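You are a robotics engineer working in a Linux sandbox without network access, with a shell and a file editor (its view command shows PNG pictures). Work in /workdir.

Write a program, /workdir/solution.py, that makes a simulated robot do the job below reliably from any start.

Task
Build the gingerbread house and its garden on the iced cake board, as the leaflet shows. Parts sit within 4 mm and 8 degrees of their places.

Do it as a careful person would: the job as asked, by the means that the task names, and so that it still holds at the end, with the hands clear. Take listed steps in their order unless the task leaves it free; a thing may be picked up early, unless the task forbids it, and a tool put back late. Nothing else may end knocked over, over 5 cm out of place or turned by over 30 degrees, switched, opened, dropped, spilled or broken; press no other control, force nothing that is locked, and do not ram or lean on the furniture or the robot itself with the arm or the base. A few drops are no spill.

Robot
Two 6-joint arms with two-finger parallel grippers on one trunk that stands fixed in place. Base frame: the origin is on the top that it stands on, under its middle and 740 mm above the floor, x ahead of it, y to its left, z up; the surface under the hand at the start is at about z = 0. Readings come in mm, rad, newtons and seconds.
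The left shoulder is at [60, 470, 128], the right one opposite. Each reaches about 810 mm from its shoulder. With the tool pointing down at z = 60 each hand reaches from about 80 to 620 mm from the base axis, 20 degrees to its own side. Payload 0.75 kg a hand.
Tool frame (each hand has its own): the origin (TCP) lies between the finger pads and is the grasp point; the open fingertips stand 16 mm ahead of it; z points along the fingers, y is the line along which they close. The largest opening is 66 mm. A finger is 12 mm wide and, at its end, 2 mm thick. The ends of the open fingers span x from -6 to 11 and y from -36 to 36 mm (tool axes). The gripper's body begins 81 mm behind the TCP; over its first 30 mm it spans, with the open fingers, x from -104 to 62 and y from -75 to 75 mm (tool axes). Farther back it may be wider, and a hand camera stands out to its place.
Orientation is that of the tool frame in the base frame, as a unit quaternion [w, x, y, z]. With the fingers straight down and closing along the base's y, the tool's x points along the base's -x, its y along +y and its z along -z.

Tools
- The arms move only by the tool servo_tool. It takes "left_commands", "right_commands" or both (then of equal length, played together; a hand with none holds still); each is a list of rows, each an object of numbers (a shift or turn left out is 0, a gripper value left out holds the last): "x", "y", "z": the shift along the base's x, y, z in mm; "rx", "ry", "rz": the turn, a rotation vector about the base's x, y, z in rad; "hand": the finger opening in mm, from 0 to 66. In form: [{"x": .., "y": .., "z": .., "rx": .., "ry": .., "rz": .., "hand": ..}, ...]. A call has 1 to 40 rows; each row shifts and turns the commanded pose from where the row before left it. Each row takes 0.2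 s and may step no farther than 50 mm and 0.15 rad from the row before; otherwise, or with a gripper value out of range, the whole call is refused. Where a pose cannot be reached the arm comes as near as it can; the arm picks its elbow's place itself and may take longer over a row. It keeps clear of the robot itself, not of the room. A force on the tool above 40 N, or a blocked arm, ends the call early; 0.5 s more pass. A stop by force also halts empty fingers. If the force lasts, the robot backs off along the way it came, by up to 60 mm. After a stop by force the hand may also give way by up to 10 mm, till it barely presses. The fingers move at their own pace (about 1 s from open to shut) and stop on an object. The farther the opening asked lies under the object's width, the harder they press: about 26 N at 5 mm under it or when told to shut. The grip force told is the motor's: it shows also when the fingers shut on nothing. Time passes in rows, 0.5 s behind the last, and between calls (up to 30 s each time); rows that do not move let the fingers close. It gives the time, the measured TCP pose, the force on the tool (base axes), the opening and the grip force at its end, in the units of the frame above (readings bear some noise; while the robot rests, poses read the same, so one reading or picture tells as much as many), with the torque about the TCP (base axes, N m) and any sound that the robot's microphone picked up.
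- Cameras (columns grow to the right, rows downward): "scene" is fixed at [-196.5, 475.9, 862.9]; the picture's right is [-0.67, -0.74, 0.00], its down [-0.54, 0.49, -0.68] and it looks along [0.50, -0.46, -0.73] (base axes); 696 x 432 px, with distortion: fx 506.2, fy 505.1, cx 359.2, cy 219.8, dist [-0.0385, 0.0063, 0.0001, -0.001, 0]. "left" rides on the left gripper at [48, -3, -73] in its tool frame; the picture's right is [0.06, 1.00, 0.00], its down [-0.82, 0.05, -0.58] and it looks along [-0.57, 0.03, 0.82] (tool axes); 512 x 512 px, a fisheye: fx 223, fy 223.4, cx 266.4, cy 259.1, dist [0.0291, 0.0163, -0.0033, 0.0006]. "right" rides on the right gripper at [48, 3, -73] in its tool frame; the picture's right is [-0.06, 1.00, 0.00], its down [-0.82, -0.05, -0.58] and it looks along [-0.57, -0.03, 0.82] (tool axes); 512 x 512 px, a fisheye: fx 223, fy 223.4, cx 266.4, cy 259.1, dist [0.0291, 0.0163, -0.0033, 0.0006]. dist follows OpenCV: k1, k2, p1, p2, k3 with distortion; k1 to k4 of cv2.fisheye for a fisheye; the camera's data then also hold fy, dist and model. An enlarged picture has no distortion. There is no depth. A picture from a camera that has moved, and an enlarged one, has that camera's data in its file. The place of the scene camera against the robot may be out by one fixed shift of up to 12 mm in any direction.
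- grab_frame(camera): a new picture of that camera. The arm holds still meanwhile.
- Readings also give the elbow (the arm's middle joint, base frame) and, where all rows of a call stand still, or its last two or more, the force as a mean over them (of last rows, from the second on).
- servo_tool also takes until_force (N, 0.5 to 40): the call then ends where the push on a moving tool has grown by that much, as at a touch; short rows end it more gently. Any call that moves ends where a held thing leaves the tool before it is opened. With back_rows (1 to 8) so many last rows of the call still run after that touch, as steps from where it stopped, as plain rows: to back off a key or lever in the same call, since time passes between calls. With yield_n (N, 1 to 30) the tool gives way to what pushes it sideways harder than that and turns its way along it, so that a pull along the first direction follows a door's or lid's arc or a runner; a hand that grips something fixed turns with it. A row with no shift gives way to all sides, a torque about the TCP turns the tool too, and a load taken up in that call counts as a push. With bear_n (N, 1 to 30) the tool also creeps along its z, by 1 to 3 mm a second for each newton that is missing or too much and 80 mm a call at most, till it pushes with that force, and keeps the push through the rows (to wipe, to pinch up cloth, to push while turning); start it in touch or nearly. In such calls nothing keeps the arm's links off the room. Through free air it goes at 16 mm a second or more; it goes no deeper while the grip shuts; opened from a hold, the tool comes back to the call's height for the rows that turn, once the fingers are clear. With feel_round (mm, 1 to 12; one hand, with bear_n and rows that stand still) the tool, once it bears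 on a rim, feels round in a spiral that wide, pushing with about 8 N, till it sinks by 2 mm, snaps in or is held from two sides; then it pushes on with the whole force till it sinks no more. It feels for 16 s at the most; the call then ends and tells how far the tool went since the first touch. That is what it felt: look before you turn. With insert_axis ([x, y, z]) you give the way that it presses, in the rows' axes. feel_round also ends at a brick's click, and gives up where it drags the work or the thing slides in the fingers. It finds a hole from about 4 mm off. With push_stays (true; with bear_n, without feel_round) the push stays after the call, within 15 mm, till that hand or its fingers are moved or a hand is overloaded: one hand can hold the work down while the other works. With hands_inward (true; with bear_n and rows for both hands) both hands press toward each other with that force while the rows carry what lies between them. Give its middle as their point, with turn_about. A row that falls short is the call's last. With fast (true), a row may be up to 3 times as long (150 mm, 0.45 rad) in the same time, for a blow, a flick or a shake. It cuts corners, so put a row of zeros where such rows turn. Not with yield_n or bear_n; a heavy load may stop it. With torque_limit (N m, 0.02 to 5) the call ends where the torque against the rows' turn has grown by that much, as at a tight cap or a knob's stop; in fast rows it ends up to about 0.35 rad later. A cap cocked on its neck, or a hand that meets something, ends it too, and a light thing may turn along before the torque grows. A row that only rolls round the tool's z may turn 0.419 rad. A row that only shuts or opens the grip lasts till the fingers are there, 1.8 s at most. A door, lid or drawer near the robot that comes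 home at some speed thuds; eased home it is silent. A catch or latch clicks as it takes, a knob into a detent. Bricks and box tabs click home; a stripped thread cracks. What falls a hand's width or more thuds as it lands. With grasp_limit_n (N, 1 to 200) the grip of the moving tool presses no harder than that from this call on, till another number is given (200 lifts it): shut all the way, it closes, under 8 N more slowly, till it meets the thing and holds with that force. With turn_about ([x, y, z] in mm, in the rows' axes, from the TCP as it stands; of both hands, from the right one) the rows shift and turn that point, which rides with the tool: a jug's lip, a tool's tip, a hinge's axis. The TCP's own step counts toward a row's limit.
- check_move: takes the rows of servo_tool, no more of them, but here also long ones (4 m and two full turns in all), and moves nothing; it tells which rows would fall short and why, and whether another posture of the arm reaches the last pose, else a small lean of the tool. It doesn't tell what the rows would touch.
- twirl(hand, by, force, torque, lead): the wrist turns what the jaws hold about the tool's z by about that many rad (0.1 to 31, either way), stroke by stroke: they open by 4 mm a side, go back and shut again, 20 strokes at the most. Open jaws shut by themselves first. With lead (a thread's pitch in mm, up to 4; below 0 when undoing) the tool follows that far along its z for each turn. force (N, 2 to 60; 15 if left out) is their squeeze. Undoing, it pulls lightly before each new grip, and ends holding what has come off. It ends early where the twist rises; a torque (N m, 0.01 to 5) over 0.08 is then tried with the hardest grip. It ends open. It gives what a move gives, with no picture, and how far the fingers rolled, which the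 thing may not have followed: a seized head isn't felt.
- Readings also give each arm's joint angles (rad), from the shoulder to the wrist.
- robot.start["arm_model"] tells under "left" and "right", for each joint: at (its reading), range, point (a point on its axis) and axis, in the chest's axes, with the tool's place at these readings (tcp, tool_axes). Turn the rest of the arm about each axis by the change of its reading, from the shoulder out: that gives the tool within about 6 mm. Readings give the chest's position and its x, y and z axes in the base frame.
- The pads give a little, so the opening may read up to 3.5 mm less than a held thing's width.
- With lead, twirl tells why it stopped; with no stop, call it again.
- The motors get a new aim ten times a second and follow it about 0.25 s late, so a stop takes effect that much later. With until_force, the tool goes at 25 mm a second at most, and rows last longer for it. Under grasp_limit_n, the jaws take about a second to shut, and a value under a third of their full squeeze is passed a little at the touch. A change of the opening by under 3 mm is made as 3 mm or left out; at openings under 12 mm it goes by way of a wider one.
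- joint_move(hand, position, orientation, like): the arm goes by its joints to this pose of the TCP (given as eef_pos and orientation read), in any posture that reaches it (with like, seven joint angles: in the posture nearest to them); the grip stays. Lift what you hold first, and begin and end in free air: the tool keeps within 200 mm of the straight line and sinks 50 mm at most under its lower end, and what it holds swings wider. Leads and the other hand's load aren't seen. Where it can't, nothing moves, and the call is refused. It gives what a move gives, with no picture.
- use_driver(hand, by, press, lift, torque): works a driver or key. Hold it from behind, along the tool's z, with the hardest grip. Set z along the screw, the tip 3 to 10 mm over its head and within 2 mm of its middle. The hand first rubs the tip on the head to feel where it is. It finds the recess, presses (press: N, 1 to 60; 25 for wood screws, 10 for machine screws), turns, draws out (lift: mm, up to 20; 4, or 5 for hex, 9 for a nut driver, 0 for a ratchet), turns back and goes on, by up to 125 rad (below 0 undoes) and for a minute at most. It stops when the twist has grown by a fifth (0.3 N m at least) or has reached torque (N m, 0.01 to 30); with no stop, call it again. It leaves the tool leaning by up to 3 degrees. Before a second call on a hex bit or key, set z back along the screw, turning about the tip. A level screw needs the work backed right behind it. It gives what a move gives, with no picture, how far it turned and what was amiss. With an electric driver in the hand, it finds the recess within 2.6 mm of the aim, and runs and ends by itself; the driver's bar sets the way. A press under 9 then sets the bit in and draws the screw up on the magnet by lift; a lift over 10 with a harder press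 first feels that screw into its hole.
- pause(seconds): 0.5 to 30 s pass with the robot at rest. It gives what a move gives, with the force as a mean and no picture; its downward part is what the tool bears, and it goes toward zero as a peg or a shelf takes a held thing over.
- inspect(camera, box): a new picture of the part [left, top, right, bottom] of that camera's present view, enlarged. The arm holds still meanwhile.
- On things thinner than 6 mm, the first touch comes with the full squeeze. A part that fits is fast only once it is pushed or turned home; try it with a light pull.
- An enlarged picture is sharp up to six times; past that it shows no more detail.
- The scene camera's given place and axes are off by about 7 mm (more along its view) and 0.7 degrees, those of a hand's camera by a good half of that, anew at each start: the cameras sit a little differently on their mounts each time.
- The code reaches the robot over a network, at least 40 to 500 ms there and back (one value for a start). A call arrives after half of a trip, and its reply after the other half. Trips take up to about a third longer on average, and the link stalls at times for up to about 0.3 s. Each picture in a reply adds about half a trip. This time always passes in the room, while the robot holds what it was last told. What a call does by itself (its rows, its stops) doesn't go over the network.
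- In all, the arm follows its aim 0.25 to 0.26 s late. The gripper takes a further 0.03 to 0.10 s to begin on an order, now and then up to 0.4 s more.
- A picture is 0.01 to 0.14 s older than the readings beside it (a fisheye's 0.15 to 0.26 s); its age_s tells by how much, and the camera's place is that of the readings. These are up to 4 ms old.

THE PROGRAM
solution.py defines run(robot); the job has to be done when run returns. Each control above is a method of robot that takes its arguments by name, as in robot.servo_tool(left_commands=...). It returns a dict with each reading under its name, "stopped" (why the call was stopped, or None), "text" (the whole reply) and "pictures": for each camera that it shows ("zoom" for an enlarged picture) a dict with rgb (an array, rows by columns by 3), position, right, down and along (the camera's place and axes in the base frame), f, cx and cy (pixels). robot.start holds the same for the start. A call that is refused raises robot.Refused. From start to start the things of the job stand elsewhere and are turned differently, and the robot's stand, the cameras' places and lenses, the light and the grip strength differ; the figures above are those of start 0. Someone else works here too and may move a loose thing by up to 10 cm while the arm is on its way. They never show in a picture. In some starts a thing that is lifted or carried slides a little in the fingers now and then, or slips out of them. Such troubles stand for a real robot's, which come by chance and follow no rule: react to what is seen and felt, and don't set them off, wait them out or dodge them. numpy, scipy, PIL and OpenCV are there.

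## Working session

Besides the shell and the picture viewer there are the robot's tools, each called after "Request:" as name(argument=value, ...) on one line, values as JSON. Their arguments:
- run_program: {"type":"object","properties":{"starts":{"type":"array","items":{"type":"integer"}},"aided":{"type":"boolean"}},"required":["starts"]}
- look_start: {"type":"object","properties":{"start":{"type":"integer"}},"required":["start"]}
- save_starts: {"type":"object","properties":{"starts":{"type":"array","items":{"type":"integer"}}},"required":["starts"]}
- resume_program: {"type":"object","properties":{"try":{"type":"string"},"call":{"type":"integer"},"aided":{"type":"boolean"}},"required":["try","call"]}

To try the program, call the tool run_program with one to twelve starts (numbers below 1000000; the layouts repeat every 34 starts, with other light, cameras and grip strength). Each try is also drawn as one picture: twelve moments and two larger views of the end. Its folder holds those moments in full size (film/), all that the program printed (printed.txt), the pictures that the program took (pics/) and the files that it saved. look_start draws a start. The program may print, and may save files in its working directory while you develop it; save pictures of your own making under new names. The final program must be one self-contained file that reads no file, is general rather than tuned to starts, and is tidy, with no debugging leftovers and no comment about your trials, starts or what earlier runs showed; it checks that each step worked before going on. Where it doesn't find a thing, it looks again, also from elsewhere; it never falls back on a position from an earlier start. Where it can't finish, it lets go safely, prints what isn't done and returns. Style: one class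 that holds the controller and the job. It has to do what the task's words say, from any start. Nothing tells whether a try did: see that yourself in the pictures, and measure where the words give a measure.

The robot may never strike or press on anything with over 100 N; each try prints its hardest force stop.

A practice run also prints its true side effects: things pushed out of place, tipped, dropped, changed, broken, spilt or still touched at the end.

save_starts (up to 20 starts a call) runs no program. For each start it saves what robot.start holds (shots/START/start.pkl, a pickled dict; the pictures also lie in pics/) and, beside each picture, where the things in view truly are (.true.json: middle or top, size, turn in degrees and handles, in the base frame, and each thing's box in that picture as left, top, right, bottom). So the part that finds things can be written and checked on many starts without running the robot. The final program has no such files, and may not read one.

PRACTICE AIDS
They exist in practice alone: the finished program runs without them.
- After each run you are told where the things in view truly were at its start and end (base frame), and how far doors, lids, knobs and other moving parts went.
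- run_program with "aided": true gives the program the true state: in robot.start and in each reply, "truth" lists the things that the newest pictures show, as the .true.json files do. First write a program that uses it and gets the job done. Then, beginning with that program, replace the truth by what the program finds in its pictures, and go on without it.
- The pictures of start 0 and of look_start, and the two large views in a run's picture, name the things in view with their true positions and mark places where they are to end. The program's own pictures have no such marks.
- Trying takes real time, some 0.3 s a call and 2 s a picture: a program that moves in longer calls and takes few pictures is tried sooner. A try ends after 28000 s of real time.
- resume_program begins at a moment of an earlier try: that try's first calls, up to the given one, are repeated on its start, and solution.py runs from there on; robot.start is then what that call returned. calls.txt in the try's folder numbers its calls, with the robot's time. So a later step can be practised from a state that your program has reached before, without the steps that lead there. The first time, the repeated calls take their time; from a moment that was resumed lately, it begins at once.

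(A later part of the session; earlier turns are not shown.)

```bash
cd /workdir; sed -n 431,840p src/job.py
```

```text
                continue
            good += 1
            if good == 1:
                hand.tint = white_in(view, self.board, self.in_sight(hand))
                self.measure([view], *hand.fingers, least=0.6)
                loosen(self.belief, hand.camera, spread(0.7, 0.2))
            if good in (2, 4):
                self.grip(hand, 20)
                self.measure([self.picture(hand, carry(hand.tool.T, block((-12, 12), (-25, 25), (-15, 20))))],
                             *hand.fingers, least=0.7)
                self.grip(hand, 66)
        self.say('CAL', hand.name, good, hand.tint, np.degrees(hand.arm.local), gap(hand.mount, hand.camera.local) * [1, 1, 1, 57, 57, 57]) #DEV
        if good < 3:
            raise RuntimeError('the %s camera does not make out the board' % hand.name)

    def take_stock(self, name=None):
        """Finds anew the parts that are not in place, from more and more places while one is missing.

        With the name of a part that has gone astray, it also looks where that last was, and asks only for that."""
        for hand in self.hands.values():
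            self.rest(hand)
        loose = [part for part in self.parts if part.goal is None]
        astray = [part.T[:2, 3] for part in loose if part.name == name and not part.found and part.T[:3, 3].any()]
        rounds = [[('left' if y > 0 else 'right', x, y) for x, y in astray] + SURVEYS[0]] + SURVEYS[1:]
        for part in loose:
            part.found = False
        self.holders, self.hazards = [holder for holder in self.holders if holder.parent is None], [ROOM, UNSEEN]
        views = []
        for surveys in rounds:
            for side, x, y in surveys:
                views += self.survey(self.hands[side], np.array([x, y, 30.0]))
                self.rest(self.hands[side])
            known = [thing for thing in [self.board] + self.parts if thing.found]
            guessed = find_parts(views, [part.sort for part in loose], known, self.kinds.get(name))
            self.dump_survey(views, guessed) #DEV
            if all(sum(guess.sort is part.sort for guess in guessed) == sum(each.sort is part.sort for each in loose)
                   for part in loose if name in (None, part.name)):
                break
        for guess in guessed:
            part = next(part for part in loose if part.sort is guess.sort and not part.found)
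            sunk = min(self.around(part, guess.T)[:, 2].min(), 0)
            self.set_down(part, raised(guess.T, -sunk), spread(2, 2, 2, 2, 2, 120 / part.body.half[0]))
            part.rise = LIFT
            self.say('FOUND', part.name, part.T[:3, 3].round(), 'yaw %.0f up %.2f score %.2f gain %d' % (heading(part.T), part.T[2, 2], guess.score, guess.gain)) #DEV
            if guess.holder:
                self.holders.append(add_node(self.belief, part, np.eye(4), body=guess.holder))
        self.hazards = [ROOM]

    # ------------------------------------------------------------ handling a part

    def around(self, part, T=None):
        return carry(part.T if T is None else T, part.body.corners)

    def reach_for(self, hand, part, grasp):
        """Closes a hand on a part, standing or in the other hand, with two looks at it on the way in."""
        self.grip(hand, grasp.opening)
        first = stand_off(part.T @ grasp.T, hand.width, [part])
        self.travel(hand, self.joints(hand.name, backed(part.T @ grasp.T, first)))
        hand.close_in = True
        if part.parent is None:
            loosen(self.belief, part, spread(2.5, 2.5, 1.5, 0.7, 0.7, 1.5))
        for back in (first - 23, 0):
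            if not self.spot([hand], part):
                part.found = False
                raise RuntimeError('the %s is not where it was' % part.name)
            if back:
                self.check_way_round([hand], part)
            target = backed(part.T @ grasp.T, back)
            shift_mm, turn_rad = np.linalg.norm(gap(backed(hand.tool.T, -23 if back else 23 - first), target).reshape(2, 3), axis=1)
            if shift_mm > 25 or turn_rad > 0.35:
                raise RuntimeError('the %s lies otherwise than it seemed' % part.name)
            if not self.approach(hand, target, PINCH, hand.tool.T[:3, 2], 1.5 if back else 0.7):
                raise RuntimeError('the fingers do not get round the %s' % part.name)
        slip = gap(part.T @ grasp.T, hand.tool.T) #DEV
        self.grip(hand, 0)
        self.say('grasped', hand.width, grasp.width, slip[:3].round(2), np.degrees(slip[3:]).round(2)) #DEV
        if not grasp.width - 4.5 < hand.width < grasp.width + 2.5:
            part.found = False
            raise RuntimeError('the fingers did not shut on the %s' % part.name)
        for holder in self.holders:
            if holder.parent is part:
                holder.parent, holder.local = None, holder.T
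        miss = gap(np.eye(4), inverse(part.T @ grasp.T) @ hand.tool.T) * [1, 0, 1, 0, 1, 0]
        part.parent, part.local, part.goal = hand.tool, inverse(grasp.T @ nudged(np.eye(4), miss)), None
        hand.load, hand.grasp, part.doubts = part, grasp, 0
        self.doubt_grip(hand, spread(0.7, 0.4, 0.7, 1.5, 1.5, 1), keep=0)

    def doubt_grip(self, hand, sigma, keep=1.0):
        loosen(self.belief, hand.load, sigma, keep=keep, pivot=carry(inverse(hand.load.local), PINCH))
        settle(self.belief)

    def check_grip(self, hands):
        """Finds out with the hands' cameras how the part lies in the first of them, even if it has slid."""
        part, before = hands[0].load, hands[0].load.local
        self.doubt_grip(hands[0], spread(1.5, 0.3, 1.5, 1, 3, 1))
        if not self.spot(hands, part):
            part.doubts += 1
            raise RuntimeError('the %s is not to be made out in the hand' % part.name)
        self.check_way_round(hands, part)
        if np.linalg.norm(gap(before, part.local)[3:]) > 0.25:
            raise RuntimeError('the %s has swung round in the hand' % part.name)

    def let_go(self, hand):
        """Opens the fingers, as far as there is room, and draws the hand back."""
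        self.relax(hand)
        part, hand.load, hand.close_in = hand.load, None, True
        if part:
            part.body = part.sort.body
        if hand.shut:
            least, things = min(max(hand.width + 6, 12), 66), self.standing(part)
            width = next((width for width in np.arange(hand.grasp.opening if part else min(hand.width + 15, 66), least, -2)
                          if clearance(hand_at(hand.tool.T, width), things, 1.5) >= 1.5), least)
            self.grip(hand, width)
            if hand.width < width - 2.5:
                self.grip(hand, max(hand.width - 3, least))
        self.slide(hand, backed(hand.tool.T, stand_off(hand.tool.T, hand.width, [each for each in self.parts if each.found])), 6)
        hand.close_in = False

    def put_down(self, hand):
        """Lowers what a hand holds onto the freest spot of the table that it reaches, and lets go."""
        part, things = hand.load, self.standing() + [ROOM]
        size = np.linalg.norm(carry(part.local, part.body.corners), axis=1).max()
        spots = block(range(120, 440, 20), range(-440, 441, 20), [35])
        room = np.min([distances(thing.body, carry(inverse(thing.T), spots + [0, 0, 100 * (thing is ROOM)]), 120)
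                       for thing in things], axis=0)
        self.rest(self.other(hand))
        for spot in spots[np.argsort(-room)]:
            high, low = (pose(*spot[:2], z) @ DOWN for z in (size + 15, 17))
            postures = self.joints(hand.name, np.array([high, low]))
            way = leeway(postures).min() > 5 and self.way_to(hand, postures[0])
            if way:
                self.follow(hand, way)
                self.push(hand, low, PINCH, -UP)
                self.set_down(part, part.T, spread(5, 5))
                self.let_go(hand)
                part.found = False
                return
        raise RuntimeError('there is no room to put the %s down' % part.name)

    def lift(self, hand):
        """Draws the part in a hand straight out of where it stands."""
        top, way = raised(hand.tool.T, 1, hand.load.rise), unit(hand.load.rise)
        if not self.push(hand, top, PINCH, way, 6):
            self.slide(hand, raised(top, 5, way), 3)
        hand.close_in = False

    def hand_over(self, giver, where, grasp):
        taker, part = self.other(giver), giver.load
        self.rest(taker)
        self.travel(giver, self.joints(giver.name, where @ inverse(part.local)))
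        self.check_grip([giver])
        self.reach_for(taker, part, grasp)
        taker.close_in = False
        self.let_go(giver)

    def seat_of(self, part, goal):
        """A part's place on the board, moved along with the parts that it joins, as they truly stand."""
        points, moved = [], []
        for other in self.neighbours(part, goal):
            local = carry(inverse(goal) @ other.goal, other.body.dots)
            near = other.body.dots[distances(part.body, local, 4) < 4]
            points, moved = points + list(carry(other.goal, near)), moved + list(carry(other.local, near))
        if not points:
            return self.board.T @ goal
        (a, at), (b, to) = ((p - p.mean(0), p.mean(0)) for p in (np.array(points) * [1, 1, 0], np.array(moved) * [1, 1, 0]))
        yaw = np.degrees(np.arctan2(np.cross(a, b)[:, 2].sum(), (a * b).sum()))
        return self.board.T @ pose(*to, yaw) @ pose(*-at) @ goal

    def neighbours(self, part, goal):
        return [other for other in self.parts if other is not part and other.goal is not None
                and clearance([placed(part.body, goal)], [placed(other.body, other.goal)], 3) < 2]

    def doubt_neighbours(self, part, goal):
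        """Allows that the parts which a part joins have been pushed aside or have sprung back; one alone leans easily."""
        others = self.neighbours(part, goal)
        for other in others:
            loosen(self.belief, other, spread(0.4, 0.4, 0.2, *[2.0 if len(others) == 1 else 0.7] * 2, 0.6))

    def look_at_work(self, hands, part, goal):
        """Measures the board, the parts that a part joins and the part itself; tells whether the part is seen."""
        views = self.close_views(hands, part, [self.around(part, self.board.T @ goal)])
        fits = [self.measure([view], self.board) for view in views]
        fits += [self.measure(views, other) for other in self.neighbours(part, goal)]
        if not any(fits):
            loosen(self.belief, self.board, spread(4, 4, 0, 0, 0, 1))
            if not self.measure([self.picture(hand) for hand in hands], self.board):
                self.board.doubted = True
                raise RuntimeError('the board is not where it was')
            views = None
        return self.spot(hands, part, views)

    def examine(self, part, place):
        """Looks at a part on the board with both hands, from two sides; tells whether it sits in its place."""
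        marks, lookers = carry(part.T, part.body.dots[::len(part.body.dots) // 30]), []
        first, second = sorted(self.hands.values(), key=lambda hand: SIDE[hand.name] * part.T[1, 3])
        self.rest(second)
        for hand in (first, second):
            lookers += [hand] * self.watch(hand, marks, *lookers, but=part)
        loosen(self.belief, part, spread(1.5, 3))
        part.found = bool(lookers) and self.look_at_work(lookers, part, matching(part.sort, part.local, place))
        self.say('EXAMINED', part.name, len(lookers), part.found, 'miss %.2f mm %.2f deg' % misfit(part.sort, part.local, place)) #DEV
        return part.found and sits(part, place)

    def fit(self, hand, step, goal, short):
        """Leads the part in the hand into its place, to short mm before it, and lets go."""
        part, helper, up = hand.load, self.other(hand), self.board.T[:3, :3] @ step.up
        sideways = np.array([np.cross(self.board.T[:3, 1], up), self.board.T[:3, 1]])

        def tool_for(height, offset=(0, 0)):
            return raised(self.seat_of(part, goal), 1, height * up + offset @ sideways) @ inverse(part.local)

        def left_to_go():
            return self.around(part) - self.around(part, self.seat_of(part, goal))

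        def height():
            return left_to_go().mean(0) @ up

        self.rest(helper)
        self.travel(hand, self.joints(hand.name, tool_for(step.depth + 18)))
        stroke = [body for T in (tool_for(0), backed(tool_for(0), STAND_OFF)) for body in hand_at(T, 30)]
        foot = part.body.dots[np.argsort(carry(goal, part.body.dots)[:, 2])[:len(part.body.dots) // 2:12]]
        marks = carry(raised(self.board.T @ goal, step.depth + 3, up), foot)
        lookers = [hand] + [helper] * (self.watch(helper, marks, hand, stroke))
        loosen(self.belief, self.board, spread(0.5, 0.5, 0, 0, 0, 0.15))
        self.check_grip(lookers)
        self.look_at_work(lookers, part, goal)
        level, part.rise, hand.close_in = step.depth + 2, (step.depth + 8) * up, True
        attempt = -1 #DEV
        for offset in PECKS:
            attempt += 1 #DEV
            point = part.local[:3, 3]
            self.approach(hand, tool_for(level + 7), point, -up, 1.5)
            self.doubt_grip(hand, spread(0.3, 0.4))
            self.look_at_work(lookers, part, goal)
            if self.approach(hand, tool_for(level, offset), point, -up, 0.45):
                self.push(hand, tool_for(short or -2, offset), point, -up)
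            self.doubt_grip(hand, spread(0.7, 0.3, 0.7, 1, 3, 1))
            self.doubt_neighbours(part, goal)
            self.relax(hand)
            self.look_at_work(lookers, part, goal)
            self.say('DOWN', attempt, True, 'height %.1f top %.1f' % (height(), left_to_go()[:, 2].max())) #DEV
            if height() < short + 2.5 and left_to_go()[:, 2].max() < short + 3.5:
                break
            level = min(height(), step.depth) + 2 if left_to_go()[:, 2].max() < height() + 2 else step.depth + 2
            self.slide(hand, raised(hand.tool.T, max(level + 10 - height(), 12), up), 3)
            self.doubt_grip(hand, spread(0.4, 0.2, 0.4, 0.7, 1, 0.4))
            self.doubt_neighbours(part, goal)
        else:
            raise RuntimeError('the %s does not go in' % part.name)
        reparent(self.belief, part, self.board)
        part.local = nudged(part.local, np.r_[0, 0, goal[2, 3] - part.local[2, 3], 0, 0, 0])
        loosen(self.belief, part, spread(0.7, 0.7, 1 + short / 2, 1.5, 1.5, 1.5))
        self.doubt_neighbours(part, goal)
        self.let_go(hand)
        part.found = self.look_at_work(lookers, part, goal)
        self.say('PLACED', part.name, 'attempt', attempt, part.found, 'miss %.2f mm %.2f deg' % misfit(part.sort, part.local, goal)) #DEV
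        if not part.found or not sits(part, goal):
            raise RuntimeError('the %s does not sit in its place' % part.name)
        part.goal = goal

    # ------------------------------------------------------------ the job

    def route_for(self, part, step):
        """The legs by which a part gets to its place on the board; the last tells which way round and how deep."""
        shorts, up = (0, 4, 8) if part.name == 'pointed tree' else (0,), self.board.T[:3, :3] @ step.up
        ends = [(step.place @ twin, short) for twin in part.sort.twins for short in shorts]
        goals = [(raised(self.board.T @ goal, short, up), (step.depth + 10 - short) * up, short / 4) for goal, short in ends]
        hand = self.holder_of(part)
        held = hand and (hand.name, changed(hand.grasp, T=inverse(part.local), cost=0.0, fits=True))
        route = plan_route(part.sort, (part.T, part.rise), goals, self.hazards + self.standing(part), self.joints,
                           held, self.shunned)
        if route:
            route[-1].goal, route[-1].short = next(end for end, (T, _, _) in zip(ends, goals) if T is route[-1].end)
        return route

    def in_place(self, part, step):
        """Whether a part that is not in a hand sits in a step's place already; it may also have got lost near there."""
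        local = inverse(self.board.T) @ part.T
        if self.holder_of(part) or misfit(part.sort, local, step.place)[0] > (9 if part.found else step.depth + 30):
            return False
        if not part.found:
            self.set_down(part, self.board.T @ matching(part.sort, local, step.place), spread(1, 1))
        self.holders = [holder for holder in self.holders if holder.parent is not part]
        reparent(self.belief, part, self.board)
        part.rise = (step.depth + 8) * self.board.T[:3, :3] @ step.up
        if self.examine(part, step.place):
            part.goal = matching(part.sort, part.local, step.place)
        elif not part.found:
            self.lose(part)
        return part.goal is not None

    def put(self, step):
        """Takes a part to its place on the board, by way of the other hand where that is needed."""
        free = [part for part in self.parts if part.name == step.name and part.goal is None]
        if any(self.in_place(part, step) for part in free):
            return
        if not any(part.parent for part in free) and not all(part.found for part in free):
            self.take_stock(step.name)
            if any(part.found and self.in_place(part, step) for part in free):
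                return
        routes = [(self.route_for(part, step), part) for part in [part for part in free if part.parent] or free if part.found]
        routes = [(route, part) for route, part in routes if route]
        if not routes:
            for part in free:
                part.found, part.doubts = False, 2
            raise RuntimeError('no %s is found within reach' % step.name)
        route, part = min(routes, key=lambda each: each[0][0].cost)
        self.say('ROUTE', part.name, [(leg.hand, (leg.grasp.T @ np.r_[PINCH, 1])[:3].round(), leg.grasp.T[:3, 2].round(2)) for leg in route], route[0].cost) #DEV
        self.shunned += [leg.grasp.T for leg in route]
        hand = self.hands[route[0].hand]
        if hand.load is None:
            self.rest(self.other(hand))
            self.reach_for(hand, part, route[0].grasp)
            self.lift(hand)
        for leg, later in zip(route, route[1:]):
            self.hand_over(self.hands[leg.hand], leg.end, later.grasp)
        self.fit(self.hands[route[-1].hand], step, route[-1].goal, route[-1].short)

    def recover(self):
        """After a mishap: draws the hands out of the work, and finds out what they still hold."""
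        for hand in self.hands.values():
            if hand.load and (hand.load.parent is not hand.tool or has_slipped(hand)):
                hand.close_in |= hand.load.parent is not hand.tool
                hand.load.body, hand.load = hand.load.sort.body, None
        for part in self.parts:
            if self.holder_of(part):
                part.found = True
            elif part.parent and not (part.parent is self.board and part.found):
                self.lose(part)
        for hand in sorted(self.hands.values(), key=lambda hand: hand.load is not None):
            if hand.close_in and hand.load:
                self.relax(hand)
                self.lift(hand)
            elif hand.close_in:
                self.let_go(hand)
            if hand.load and hand.load.doubts > 1:
                self.put_down(hand)
        if self.board.doubted:
            self.locate_board()
            self.board.doubted = False

    def attempt(self, what, action, *arguments):
        """Carries out an action, recovering from mishaps a few times; tells whether it was done."""
        self.shunned = []
        for tries in range(ATTEMPTS):
            try:
                if tries:
                    self.recover()
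                action(*arguments)
                return True
            except Exception as trouble:
                print('%s: %s' % (what, trouble))
                self.say('TROUBLE', what, trouble) #DEV
                self.trace() #DEV
        return False

    def get_ready(self):
        self.locate_board()
        for hand in self.hands.values():
            self.calibrate(hand)
        self.take_stock()

    def part_at(self, step):
        return next((part for part in self.parts if part.name == step.name and part.goal is not None
                     and misfit(part.sort, part.goal, step.place)[0] < 1), None)

    def look_over(self):
        """Looks at the work from all round; parts that bear no others and no longer sit count as not in place."""
        steps = [step for step in LEAFLET if step.name not in BEARING and self.part_at(step)]
        parts, seen = [self.part_at(step) for step in steps], np.zeros(len(steps))
        for part in parts:
            loosen(self.belief, part, spread(1.5, 4))
        for x, y in ((150, -190), (-150, -190), (-190, 110), (190, 110)):
            eyes = [carry(self.board.T, (share * x, share * y, 240)) for share in (1, 0.7, 0.4)]
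            hand = self.hands['left' if eyes[0][1] > 0 else 'right']
            self.rest(self.other(hand))
            if any(self.point_camera(hand, eye, carry(self.board.T, (x / 4, y / 4, 50)), (8, -4)) for eye in eyes):
                view = self.picture(hand)
                seen += [self.measure([view], thing) for thing in [self.board] + parts][1:]
        for step, part, fit in zip(steps, parts, seen):
            self.say('OVER', part.name, 'fit %.2f' % fit, 'miss %.2f mm %.2f deg' % misfit(part.sort, part.local, step.place)) #DEV
        for step, part, fit in zip(steps, parts, seen):
            if not (fit > 0.9 and sits(part, step.place) or self.examine(part, step.place)):
                part.goal = None

    def clear_hands(self):
        """Puts down what is still held, and takes both hands away from the work."""
        self.recover()
        for hand in self.hands.values():
            if hand.load:
                self.put_down(hand)
            self.rest(hand)

    def do_steps(self):
        """Carries out, in their order, the steps of the leaflet that are still to do."""
        return all(self.part_at(step) or self.attempt(step.name, self.put, step) for step in LEAFLET)

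    def build(self):
        if self.attempt('getting ready', self.get_ready) and self.do_steps() and self.attempt('looking over', self.look_over):
            self.do_steps()
        self.attempt('clearing the hands', self.clear_hands)
        undone = [step.name for step in LEAFLET if not self.part_at(step)]
        print('Not in place: %s.' % ', '.join(undone) if undone else 'The house and its garden are built.')
```

```bash
cd /workdir; cat src/plan.py; cat src/arm.py
```

```text
from kit import *

# ---------------------------------------------------------------- choosing grasps

UP = np.array([0, 0, 1.0])
OTHER_HAND = {'left': 'right', 'right': 'left'}
STAND_OFF, HAND_OVER_COST = 40.0, 3.0
FINGER_POINTS = np.vstack([block((-1.8, 3.2, 8.2), [0.7], [15]), block((-5, 2, 10), (1, 5), [6]),
                           block((-11, 13), [7], [-10]), block((-30, 31), [15], [-45])])
GROUND = solid((OTHER, [block((-150, 150), (-150, 150), (-10, 0))]))


def hand_at(T, width):
    """The gripper's bodies at the tool pose T."""
    return [placed(body, T @ frame((0, y, 0), np.eye(3))) for body, y in zip(FINGERS + [PALM], (width / 2, -width / 2, 0))]


def raised(T, height, up=UP):
    return frame(height * up, np.eye(3)) @ T


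def backed(T, length):
    return T @ frame((0, 0, -length), np.eye(3))


def stand_off(T, width, things):
    """How far a hand has to draw back from the tool pose T to be well clear of things."""
    return next((back for back in (STAND_OFF, 52, 64) if clearance(hand_at(backed(T, back), width), things, 13, 13) >= 13), 76)


def grasps(sort):
    """All tool poses, in the frame of a sort of part, at which the fingers can close on it, with their costs."""
    if sort.grasps is None:
        turns = np.array([pose(pitch=a) @ pose(yaw=b) @ pose(*-PINCH) for a in range(0, 360, 15) for b in (0, 180)])
        T = np.array([line.T @ turns for line in sort.lines]).reshape(-1, 4, 4)
        lines = [line for line in sort.lines for _ in turns]
        steps = np.arange(0, 40, 2.0)
        behind = (T[:, None] @ np.c_[PINCH - steps[:, None] * [0, 0, 1], np.ones(len(steps))][..., None])[..., :3, 0]
        depth = ((distances(sort.body, behind.reshape(-1, 3), 1) < 0).reshape(len(T), -1) * steps).max(1)
        extra, eye = (depth - 14).clip(0) / 8 + (8 - depth).clip(0) / 4, (T @ (48, 0, -73, 1))[:, 2]
        sort.grasps = [changed(line, T=T[k], cost=line.cost + extra[k], fits=None) for k, line in enumerate(lines)
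                       if depth[k] <= 22 and eye[k] > line.eye]
    return sort.grasps


def fits(sort, grasp):
    """Whether the hand gets round the part, and shuts on it, without meeting it anywhere else."""
    if grasp.fits is None:
        part = [placed(sort.body, np.eye(4))]
        stages = [(0, grasp.width + 2)] + [(back, grasp.opening) for back in (0, 15)]
        grasp.fits = all(clearance(hand_at(backed(grasp.T, back), width), part, 1, 0.7) >= 0.7 for back, width in stages)
    return grasp.fits


def strain(sort, part, tools, postures):
    """The cost of holding a part with the tool poses: by their tilt, the part's leverage, the joints' limits and the stretch."""
    lever = (tools @ np.r_[PINCH, 1] - part @ np.r_[sort.centre, 1])[..., :2]
    room = np.min([leeway(q) for q in postures], axis=0)
    tilt = np.degrees(np.arccos(np.clip(-tools[..., 2, 2], -1, 1)))
    cost = (tilt / 40) ** 2 + np.hypot(1, np.linalg.norm(lever, axis=-1) / 10) - 1 + ((8 - room).clip(0) / 5) ** 2
    return np.where(room > 1, cost + ((52 - np.degrees(postures[0][..., 2])).clip(0) / 8) ** 2, np.inf)


def crowding(room):
    return np.where(room >= 1.5, (8 - room) ** 2 / 14, np.inf)


def station(sort, part, rise, things, joints, choices, cost):
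    """A pose at which a part is taken or left along the straight way rise, with each hand's costs there.

    How near the hand comes to other things is at first judged by a few points of its fingers."""
    tools = part @ np.array([grasp.T for grasp in choices])
    ways = (tools, raised(tools, 1, rise), backed(tools, STAND_OFF))
    costs = {hand: cost + strain(sort, part, tools, [joints(hand, T) for T in ways]) for hand in SIDE}
    live = np.nonzero(np.isfinite(np.minimum(*costs.values())))[0]
    spans = np.array([(0, choices[k].opening / 2, 0) for k in live]).reshape(-1, 1, 3)
    points = np.concatenate([(FINGER_POINTS + spans) * [1, side, 1] for side in (1, -1)], 1)
    points = (points @ tools[live, :3, :3].transpose(0, 2, 1) + tools[live, None, :3, 3]).reshape(-1, 3)
    room = np.full(len(choices), 8.0)
    for thing in things:
        apart = distances(thing.body, carry(inverse(thing.T), points), 8).reshape(len(live), 2 * len(FINGER_POINTS))
        room[live] = np.minimum(room[live], apart.min(1))
    costs = {hand: costs[hand] + crowding(room) for hand in SIDE}
    return Record(sort=sort, part=part, rise=rise, things=things, choices=choices, costs=costs, room=room, checked=set())


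def check_station(place, k):
    """Puts right a station's costs by how near the whole hand comes to other things; gives what that adds."""
    if k in place.checked:
        return 0.0
    grasp, room = place.choices[k], place.room[k]
    T = place.part @ grasp.T
    stages = [(backed(T, back), grasp.opening) for back in (0, 15, STAND_OFF)]
    stages += [(raised(T, share, place.rise), grasp.width) for share in (1 / 3, 2 / 3, 1)]
    for T, width in stages:
        room = clearance(hand_at(T, width), place.things, room, 1.5) if room >= 1.5 else room
    more = crowding(room) - crowding(place.room[k]) if room >= 1.5 and fits(place.sort, grasp) else np.inf
    place.checked.add(k)
    for costs in place.costs.values():
        costs[k] += more
    return more


MID_AIR = np.array([pose(270, 0, 275, yaw, roll=roll) @ pose(pitch=pitch) for yaw in range(0, 360, 20)
                    for roll in (0, 45, 90, -45, -90) for pitch in range(0, 360, 20)])
HAND_BALLS = np.array([(3, 0, 11, 7), (0, 0, -12, 13), (0, 0, -48, 29), (42, 0, -86, 16), (-67, 0, -115, 32)])


def meeting(sort, giver, given, taken, things, joints):
    """The cost and the part's pose for a hand-over from the giver's grasp to the other hand's."""
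    room = 10.0
    for back in (0, 15):
        for a, b in ((given, taken), (taken, given)):
            room = clearance(hand_at(backed(a.T, back), a.opening), hand_at(b.T, b.width), room, 4)
            if room < 4:
                return np.inf, None
    poses = MID_AIR @ frame(-(given.T[:3, 3] + taken.T[:3, 3]) / 2, np.eye(3))
    poses = poses[np.argsort(-SIDE[giver] * (poses @ (given.T[:, 2] - taken.T[:, 2]))[:, 1])[:400]]
    pairs = ((giver, given), (OTHER_HAND[giver], taken))
    costs = sum(strain(sort, poses, poses @ grasp.T, [joints(hand, backed(poses @ grasp.T, back)) for back in (0, 60)])
                for hand, grasp in pairs) / 2
    for k in np.argsort(costs)[:4]:
        bodies = [body for _, grasp in pairs for body in hand_at(poses[k] @ grasp.T, grasp.opening)]
        if np.isfinite(costs[k]) and clearance(bodies + [placed(sort.body, poses[k])], things, 20, 20) >= 20:
            return HAND_OVER_COST + costs[k] + (10 - room) ** 2 / 16, poses[k]
    return np.inf, None


def hand_over_bounds(tools):
    """For each two grasps, about the least that a hand-over between them costs."""
    balls = (tools @ np.c_[HAND_BALLS[:, :3], np.ones(len(HAND_BALLS))].T)[:, :3].transpose(2, 0, 1)
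    room = np.full((len(tools), len(tools)), 10.0)
    for a, first in zip(balls, HAND_BALLS[:, 3]):
        for b, second in zip(balls, HAND_BALLS[:, 3]):
            room = np.minimum(room, cdist(a, b) - first - second)
    facing = tools[:, :3, 2] @ tools[:, :3, 2].T
    return np.where((room > 2) & (facing < 0.4), HAND_OVER_COST + 1.5 - facing + (10 - room) ** 2 / 16, np.inf)


def plan_route(sort, source, goals, things, joints, held=None, shunned=()):
    """The cheapest way of a part from its source, or from the (hand, grasp) that holds it, to one of the goals.

    The source is (pose, rise), goals are (pose, rise, cost); grasps like the shunned ones cost more. Gives the legs, each with a hand,
    its grasp and the part's pose at its end, which is a hand-over in mid-air on all but the last; none if there is no way.
    The graph of grasps begins with hopeful costs; those on its best path are worked out till that path holds."""
    choices = grasps(sort) + ([held[1]] if held else [])
    places = [station(sort, T, rise, things, joints, choices, cost) for T, rise, cost in goals]
    ground = placed(GROUND, pose(*source[0][:2, 3], carry(source[0], sort.body.corners)[:, 2].min()))
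    start = station(sort, *source, things + [ground], joints, choices, 0)
    own, swaps, met = np.array([grasp.cost for grasp in choices]), None, {}
    tools = np.array([grasp.T for grasp in choices])
    for T in shunned:
        own += 1.5 * (((tools * T)[:, :3, :3].sum((1, 2)) > 2.85) & (np.linalg.norm((tools - T)[:, :3, 3], axis=1) < 14))
    if held:
        start.costs = {hand: np.r_[np.full(len(own) - 1, np.inf), 0 if hand == held[0] else np.inf] for hand in SIDE}
        start.checked = {len(own) - 1}
    best, route = np.inf, []
    for patience in np.arange(0, 8, 0.01):
        paths = []
        for hand in SIDE:
            reached, trail = start.costs[hand] + own, []
            while len(trail) < 4:
                ends = reached + np.array([place.costs[hand] for place in places])
                paths.append((ends.min(), hand, *np.unravel_index(ends.argmin(), ends.shape), trail))
                live = np.nonzero(reached + HAND_OVER_COST + 2 < min(path[0] for path in paths))[0]
                if not len(live):
                    break
                swaps = swaps or dict(zip(SIDE, np.tile(hand_over_bounds(tools), (2, 1, 1))))
                steps = reached[live, None] + swaps[hand][live]
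                reached, trail, hand = steps.min(0) + own, trail + [live[steps.argmin(0)]], OTHER_HAND[hand]
        bound, hand, goal, k, trail = min(paths, key=lambda path: path[0])
        if best <= bound + patience:
            break
        legs = [Record(hand=hand, k=k, end=places[goal].part)]
        for earlier in trail[::-1]:
            legs.insert(0, Record(hand=OTHER_HAND[legs[0].hand], k=earlier[legs[0].k]))
        cost = bound + check_station(start, legs[0].k) + check_station(places[goal], k)
        for leg in legs[1:]:
            own[leg.k] += 0 if fits(sort, choices[leg.k]) else np.inf
            cost += 0 if np.isfinite(own[leg.k]) else np.inf
        for leg, later in zip(legs, legs[1:]):
            key = (leg.hand, leg.k, later.k)
            if key not in met and np.isfinite(cost):
                more, met[key] = meeting(sort, leg.hand, choices[leg.k], choices[later.k], things, joints)
                cost, swaps[leg.hand][key[1:]] = cost + more - swaps[leg.hand][key[1:]], more
            leg.end = met.get(key)
        if cost < best:
            best, route = cost, [Record(hand=leg.hand, grasp=choices[leg.k], end=leg.end, cost=cost) for leg in legs]
    return route


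# ---------------------------------------------------------------- ways through the air, and places to look from

JOINT_LEVERS = np.array([650.0, 650.0, 500.0, 260.0, 300.0, 130.0])
REST = {hand: backward(hand, pose(330, -385 * side, 265) @ DOWN) for hand, side in SIDE.items()}


def lifted(q, height):
    """A posture in which the shoulder alone has raised the tool by about height."""
    return q - [0, height / 550, 0, 0, 0, 0]


def find_way(hand, start, end, bodies, things, margin, detours=0):
    """Postures from start to end between which bodies(q), the arm and its load, keep clear of things; or None.

    Beside the usual ways over the top it may try so many more postures near either end."""
    def room(q):
        return clearance(bodies(q), things, 40.0)

    def passable(a, b):
        length, done = np.linalg.norm((b - a) * JOINT_LEVERS), 0.0
        while done < length:
            q = a + (b - a) * done / length
            need = min(margin, *(least + 0.1 * np.linalg.norm((q - tip) * JOINT_LEVERS) for tip, least, _ in tips))
            spare = room(q) - need
            if spare < 0 or leeway(q) < min(0, *(slack - 0.5 for _, _, slack in tips)):
                return False
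            done += spare + max(need, 0) / 2 + 2
        return True

    tips = [(q, room(q) - 1.5, leeway(q)) for q in (start, end)]
    nodes = [start, end, REST[hand], lifted(REST[hand], 90)]
    for q in (start, end):
        nodes += [lifted(q, height) for height in (40, 90, 160, 240)]
        nodes += [backward(hand, move(forward(hand, q), 60)) for move in (backed, raised)]
        nodes += [np.r_[lifted(q, 160)[:3], REST[hand][3:5], q[5]], np.r_[REST[hand][:3], q[3:]]]
        nodes += [np.r_[q[0], -0.05, elbow, q[3:]] for elbow in (1.5, 1.9)]
        nodes += list(lifted(q, 30) + np.random.default_rng(0).normal(size=(detours, 6)) * 35 / JOINT_LEVERS)
    lengths = cdist(nodes * JOINT_LEVERS, nodes * JOINT_LEVERS) + 40
    good = set()
    while True:
        total, before = dijkstra(lengths, indices=0, return_predecessors=True)
        if not np.isfinite(total[1]):
            return None
        path = [1]
        while path[0] != 0:
            path.insert(0, before[path[0]])
        for a, b in sorted(set(zip(path, path[1:])) - good):
            if not passable(nodes[a], nodes[b]):
                lengths[a, b] = lengths[b, a] = np.inf
                break
            good.add((a, b))
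        else:
            return [nodes[k] for k in path[1:]]


def sighting(eye, target, mount, slants):
    """Tool poses whose camera lies at eye and sees the target beside the fingers, slant degrees off their way."""
    way = target - eye
    facing = pose(*eye, np.degrees(np.arctan2(way[1], way[0])), np.degrees(np.arccos(unit(way)[2])))
    return np.array([facing @ pose(yaw=spin) @ pose(pitch=slant) @ pose(*-mount[:3, 3])
                     for slant in slants for spin in range(0, 360, 30)])


def vantage_points(marks, things, other=None):
    """Places around some marks, best first by how near and unhidden they are, and by what they add to another hand's view."""
    centre = marks.mean(0)
    ways = np.array([pose(yaw=around, pitch=-up)[:3, 0] for up in (15, 28, 42, 58, 75) for around in range(0, 360, 15)])
    free = np.array([first_met(things, mark, ways)[0] for mark in marks])
    worth = np.where(ways[:, 2] < 0.3, 0.8, 1.0)
    if other:
        worth *= 0.1 + np.linalg.norm(np.cross(ways, unit(other.camera.T[:3, 3] - centre)), axis=1) ** 2
        worth *= 0.6 + 0.4 * np.abs(ways @ other.tool.T[:3, 1])
    places = [((free[:, k] > reach).mean() ** 2 * share / np.sqrt(reach), k, reach)
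              for k, share in enumerate(worth) for reach in (170, 220, 280, 350)]
    return [centre + ways[k] * reach for score, k, reach in sorted(places, reverse=True) if score > 0.002]
from geo import *

# ---------------------------------------------------------------- the arms

SIDE = {'left': -1, 'right': 1}
UPPER_ARM, FOREARM, HAND = (59.55, 300.0), 300.0, 200.0
TOOL_AXES = np.array([[0.0, 0, 1], [0, 1, 0], [-1, 0, 0]])
DOWN = pose(pitch=180)
JOINT_LOW, JOINT_HIGH = np.array([[-30, -50, 30, -150, 12, -170], [110, 66, 150, 150, 121, 170]])


def links(hand, q):
    """The frames of the six joints and of the tool at the joint angles q."""
    s, (waist, shoulder, elbow, twist, wrist, roll) = SIDE[hand], q
    steps = [((60, -470 * s, 128), (0, 0, s * waist)), ((0, 0, 0), (0, shoulder, 0)),
             ((UPPER_ARM[0], 0, UPPER_ARM[1]), (0, elbow - np.pi / 2, 0)), ((FOREARM, 0, 0), (s * twist, 0, 0)),
             ((0, 0, 0), (0, wrist, 0)), ((0, 0, 0), (s * roll, 0, 0))]
    frames = [np.eye(4)]
    for shift, vector in steps:
        frames.append(frames[-1] @ frame(shift, turn(vector)))
    return frames[1:] + [frames[-1] @ frame((HAND, 0, 0), TOOL_AXES)]


def forward(hand, q):
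    return links(hand, q)[-1]


def jacobian(hand, q):
    """How the tool shifts and turns with each joint."""
    frames, s = links(hand, q), SIDE[hand]
    axes = np.array([sign * T[:3, k] for T, k, sign in zip(frames, (2, 1, 1, 0, 1, 0), (s, 1, 1, s, 1, s))])
    return np.c_[np.cross(axes, frames[-1][:3, 3] - np.array([T[:3, 3] for T in frames[:6]])), axes].T


def backward(hand, T):
    """The joint angles, elbow up, that give the tool's poses T; beyond its reach the arm is stretched out."""
    s, upper = SIDE[hand], np.hypot(*UPPER_ARM)
    x, y, z = np.moveaxis(T[..., :3, 3] - HAND * T[..., :3, 2] - [60, -470 * s, 128], -1, 0)
    span, lean = np.sqrt(x * x + y * y + z * z), np.arctan2(*UPPER_ARM)
    at_shoulder = np.arccos(np.clip((upper ** 2 + span ** 2 - FOREARM ** 2) / (2 * upper * span), -1, 1))
    bend = np.arccos(np.clip((span ** 2 - upper ** 2 - FOREARM ** 2) / (2 * upper * FOREARM), -1, 1))
    waist, shoulder, elbow = np.arctan2(y, x), np.arctan2(np.hypot(x, y), z) - at_shoulder - lean, bend + lean
    forearm = Rotation.from_euler('ZY', np.stack([waist, shoulder + elbow - np.pi / 2], -1).reshape(-1, 2))
    M = forearm.inv().as_matrix().reshape(T.shape[:-2] + (3, 3)) @ T[..., :3, :3] @ TOOL_AXES.T
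    return np.stack([s * waist, shoulder, elbow, s * np.arctan2(M[..., 1, 0], -M[..., 2, 0]),
                     np.arccos(np.clip(M[..., 0, 0], -1, 1)), s * np.arctan2(M[..., 0, 1], M[..., 0, 2])], -1)


def leeway(q):
    """How many degrees postures keep from the joints' limits, from the robot's pole and from the wall beside the table."""
    waist, shoulder, elbow, degrees = q[..., 0], q[..., 1], q[..., 2], np.degrees(q)
    wall = 90 + (300 * np.sin(shoulder) - 25) * np.sin(waist) - 40 * np.abs(np.cos(waist))
    reach = UPPER_ARM[0] * np.cos(shoulder) + UPPER_ARM[1] * np.sin(shoulder) + FOREARM * np.sin(shoulder + elbow)
    pole = np.maximum(92 - degrees[..., 0], (385 - reach) / 5)
    return np.minimum(np.minimum(degrees - JOINT_LOW, JOINT_HIGH - degrees).min(-1), np.minimum(wall / 4, pole))


def loads(hand, q):
    """About how hard gravity turns each joint, in N m."""
    frames, s = links(hand, q), SIDE[hand]
    masses = np.array([0.8, 0.4, 0.45, 0.12, 0.65])
    centres = np.array([carry(frames[k], p) for k, p in (
        (1, (20, 0, 210)), (2, (100, 0, 0)), (3, (250, 0, 0)), (4, (45, 0, 10)), (6, (-15, 0, -100)))])
    axes = [sign * T[:3, k] for T, k, sign in zip(frames, (2, 1, 1, 0, 1, 0), (s, 1, 1, s, 1, s))]
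    return np.array([axes[j] @ np.cross(masses[max(j - 1, 0):] @ (centres[max(j - 1, 0):] - frames[j][:3, 3]),
                                        (0, 0, -9.81e-3)) for j in range(6)])


def error_shares(hand, q):
    """How the joints' true angles differ from their readings: by fixed offsets, and by giving under load."""
    return np.c_[np.eye(6), np.diag(loads(hand, q) - [0, 7, 5, 0, 0, 0])[:, 1:5]]
```

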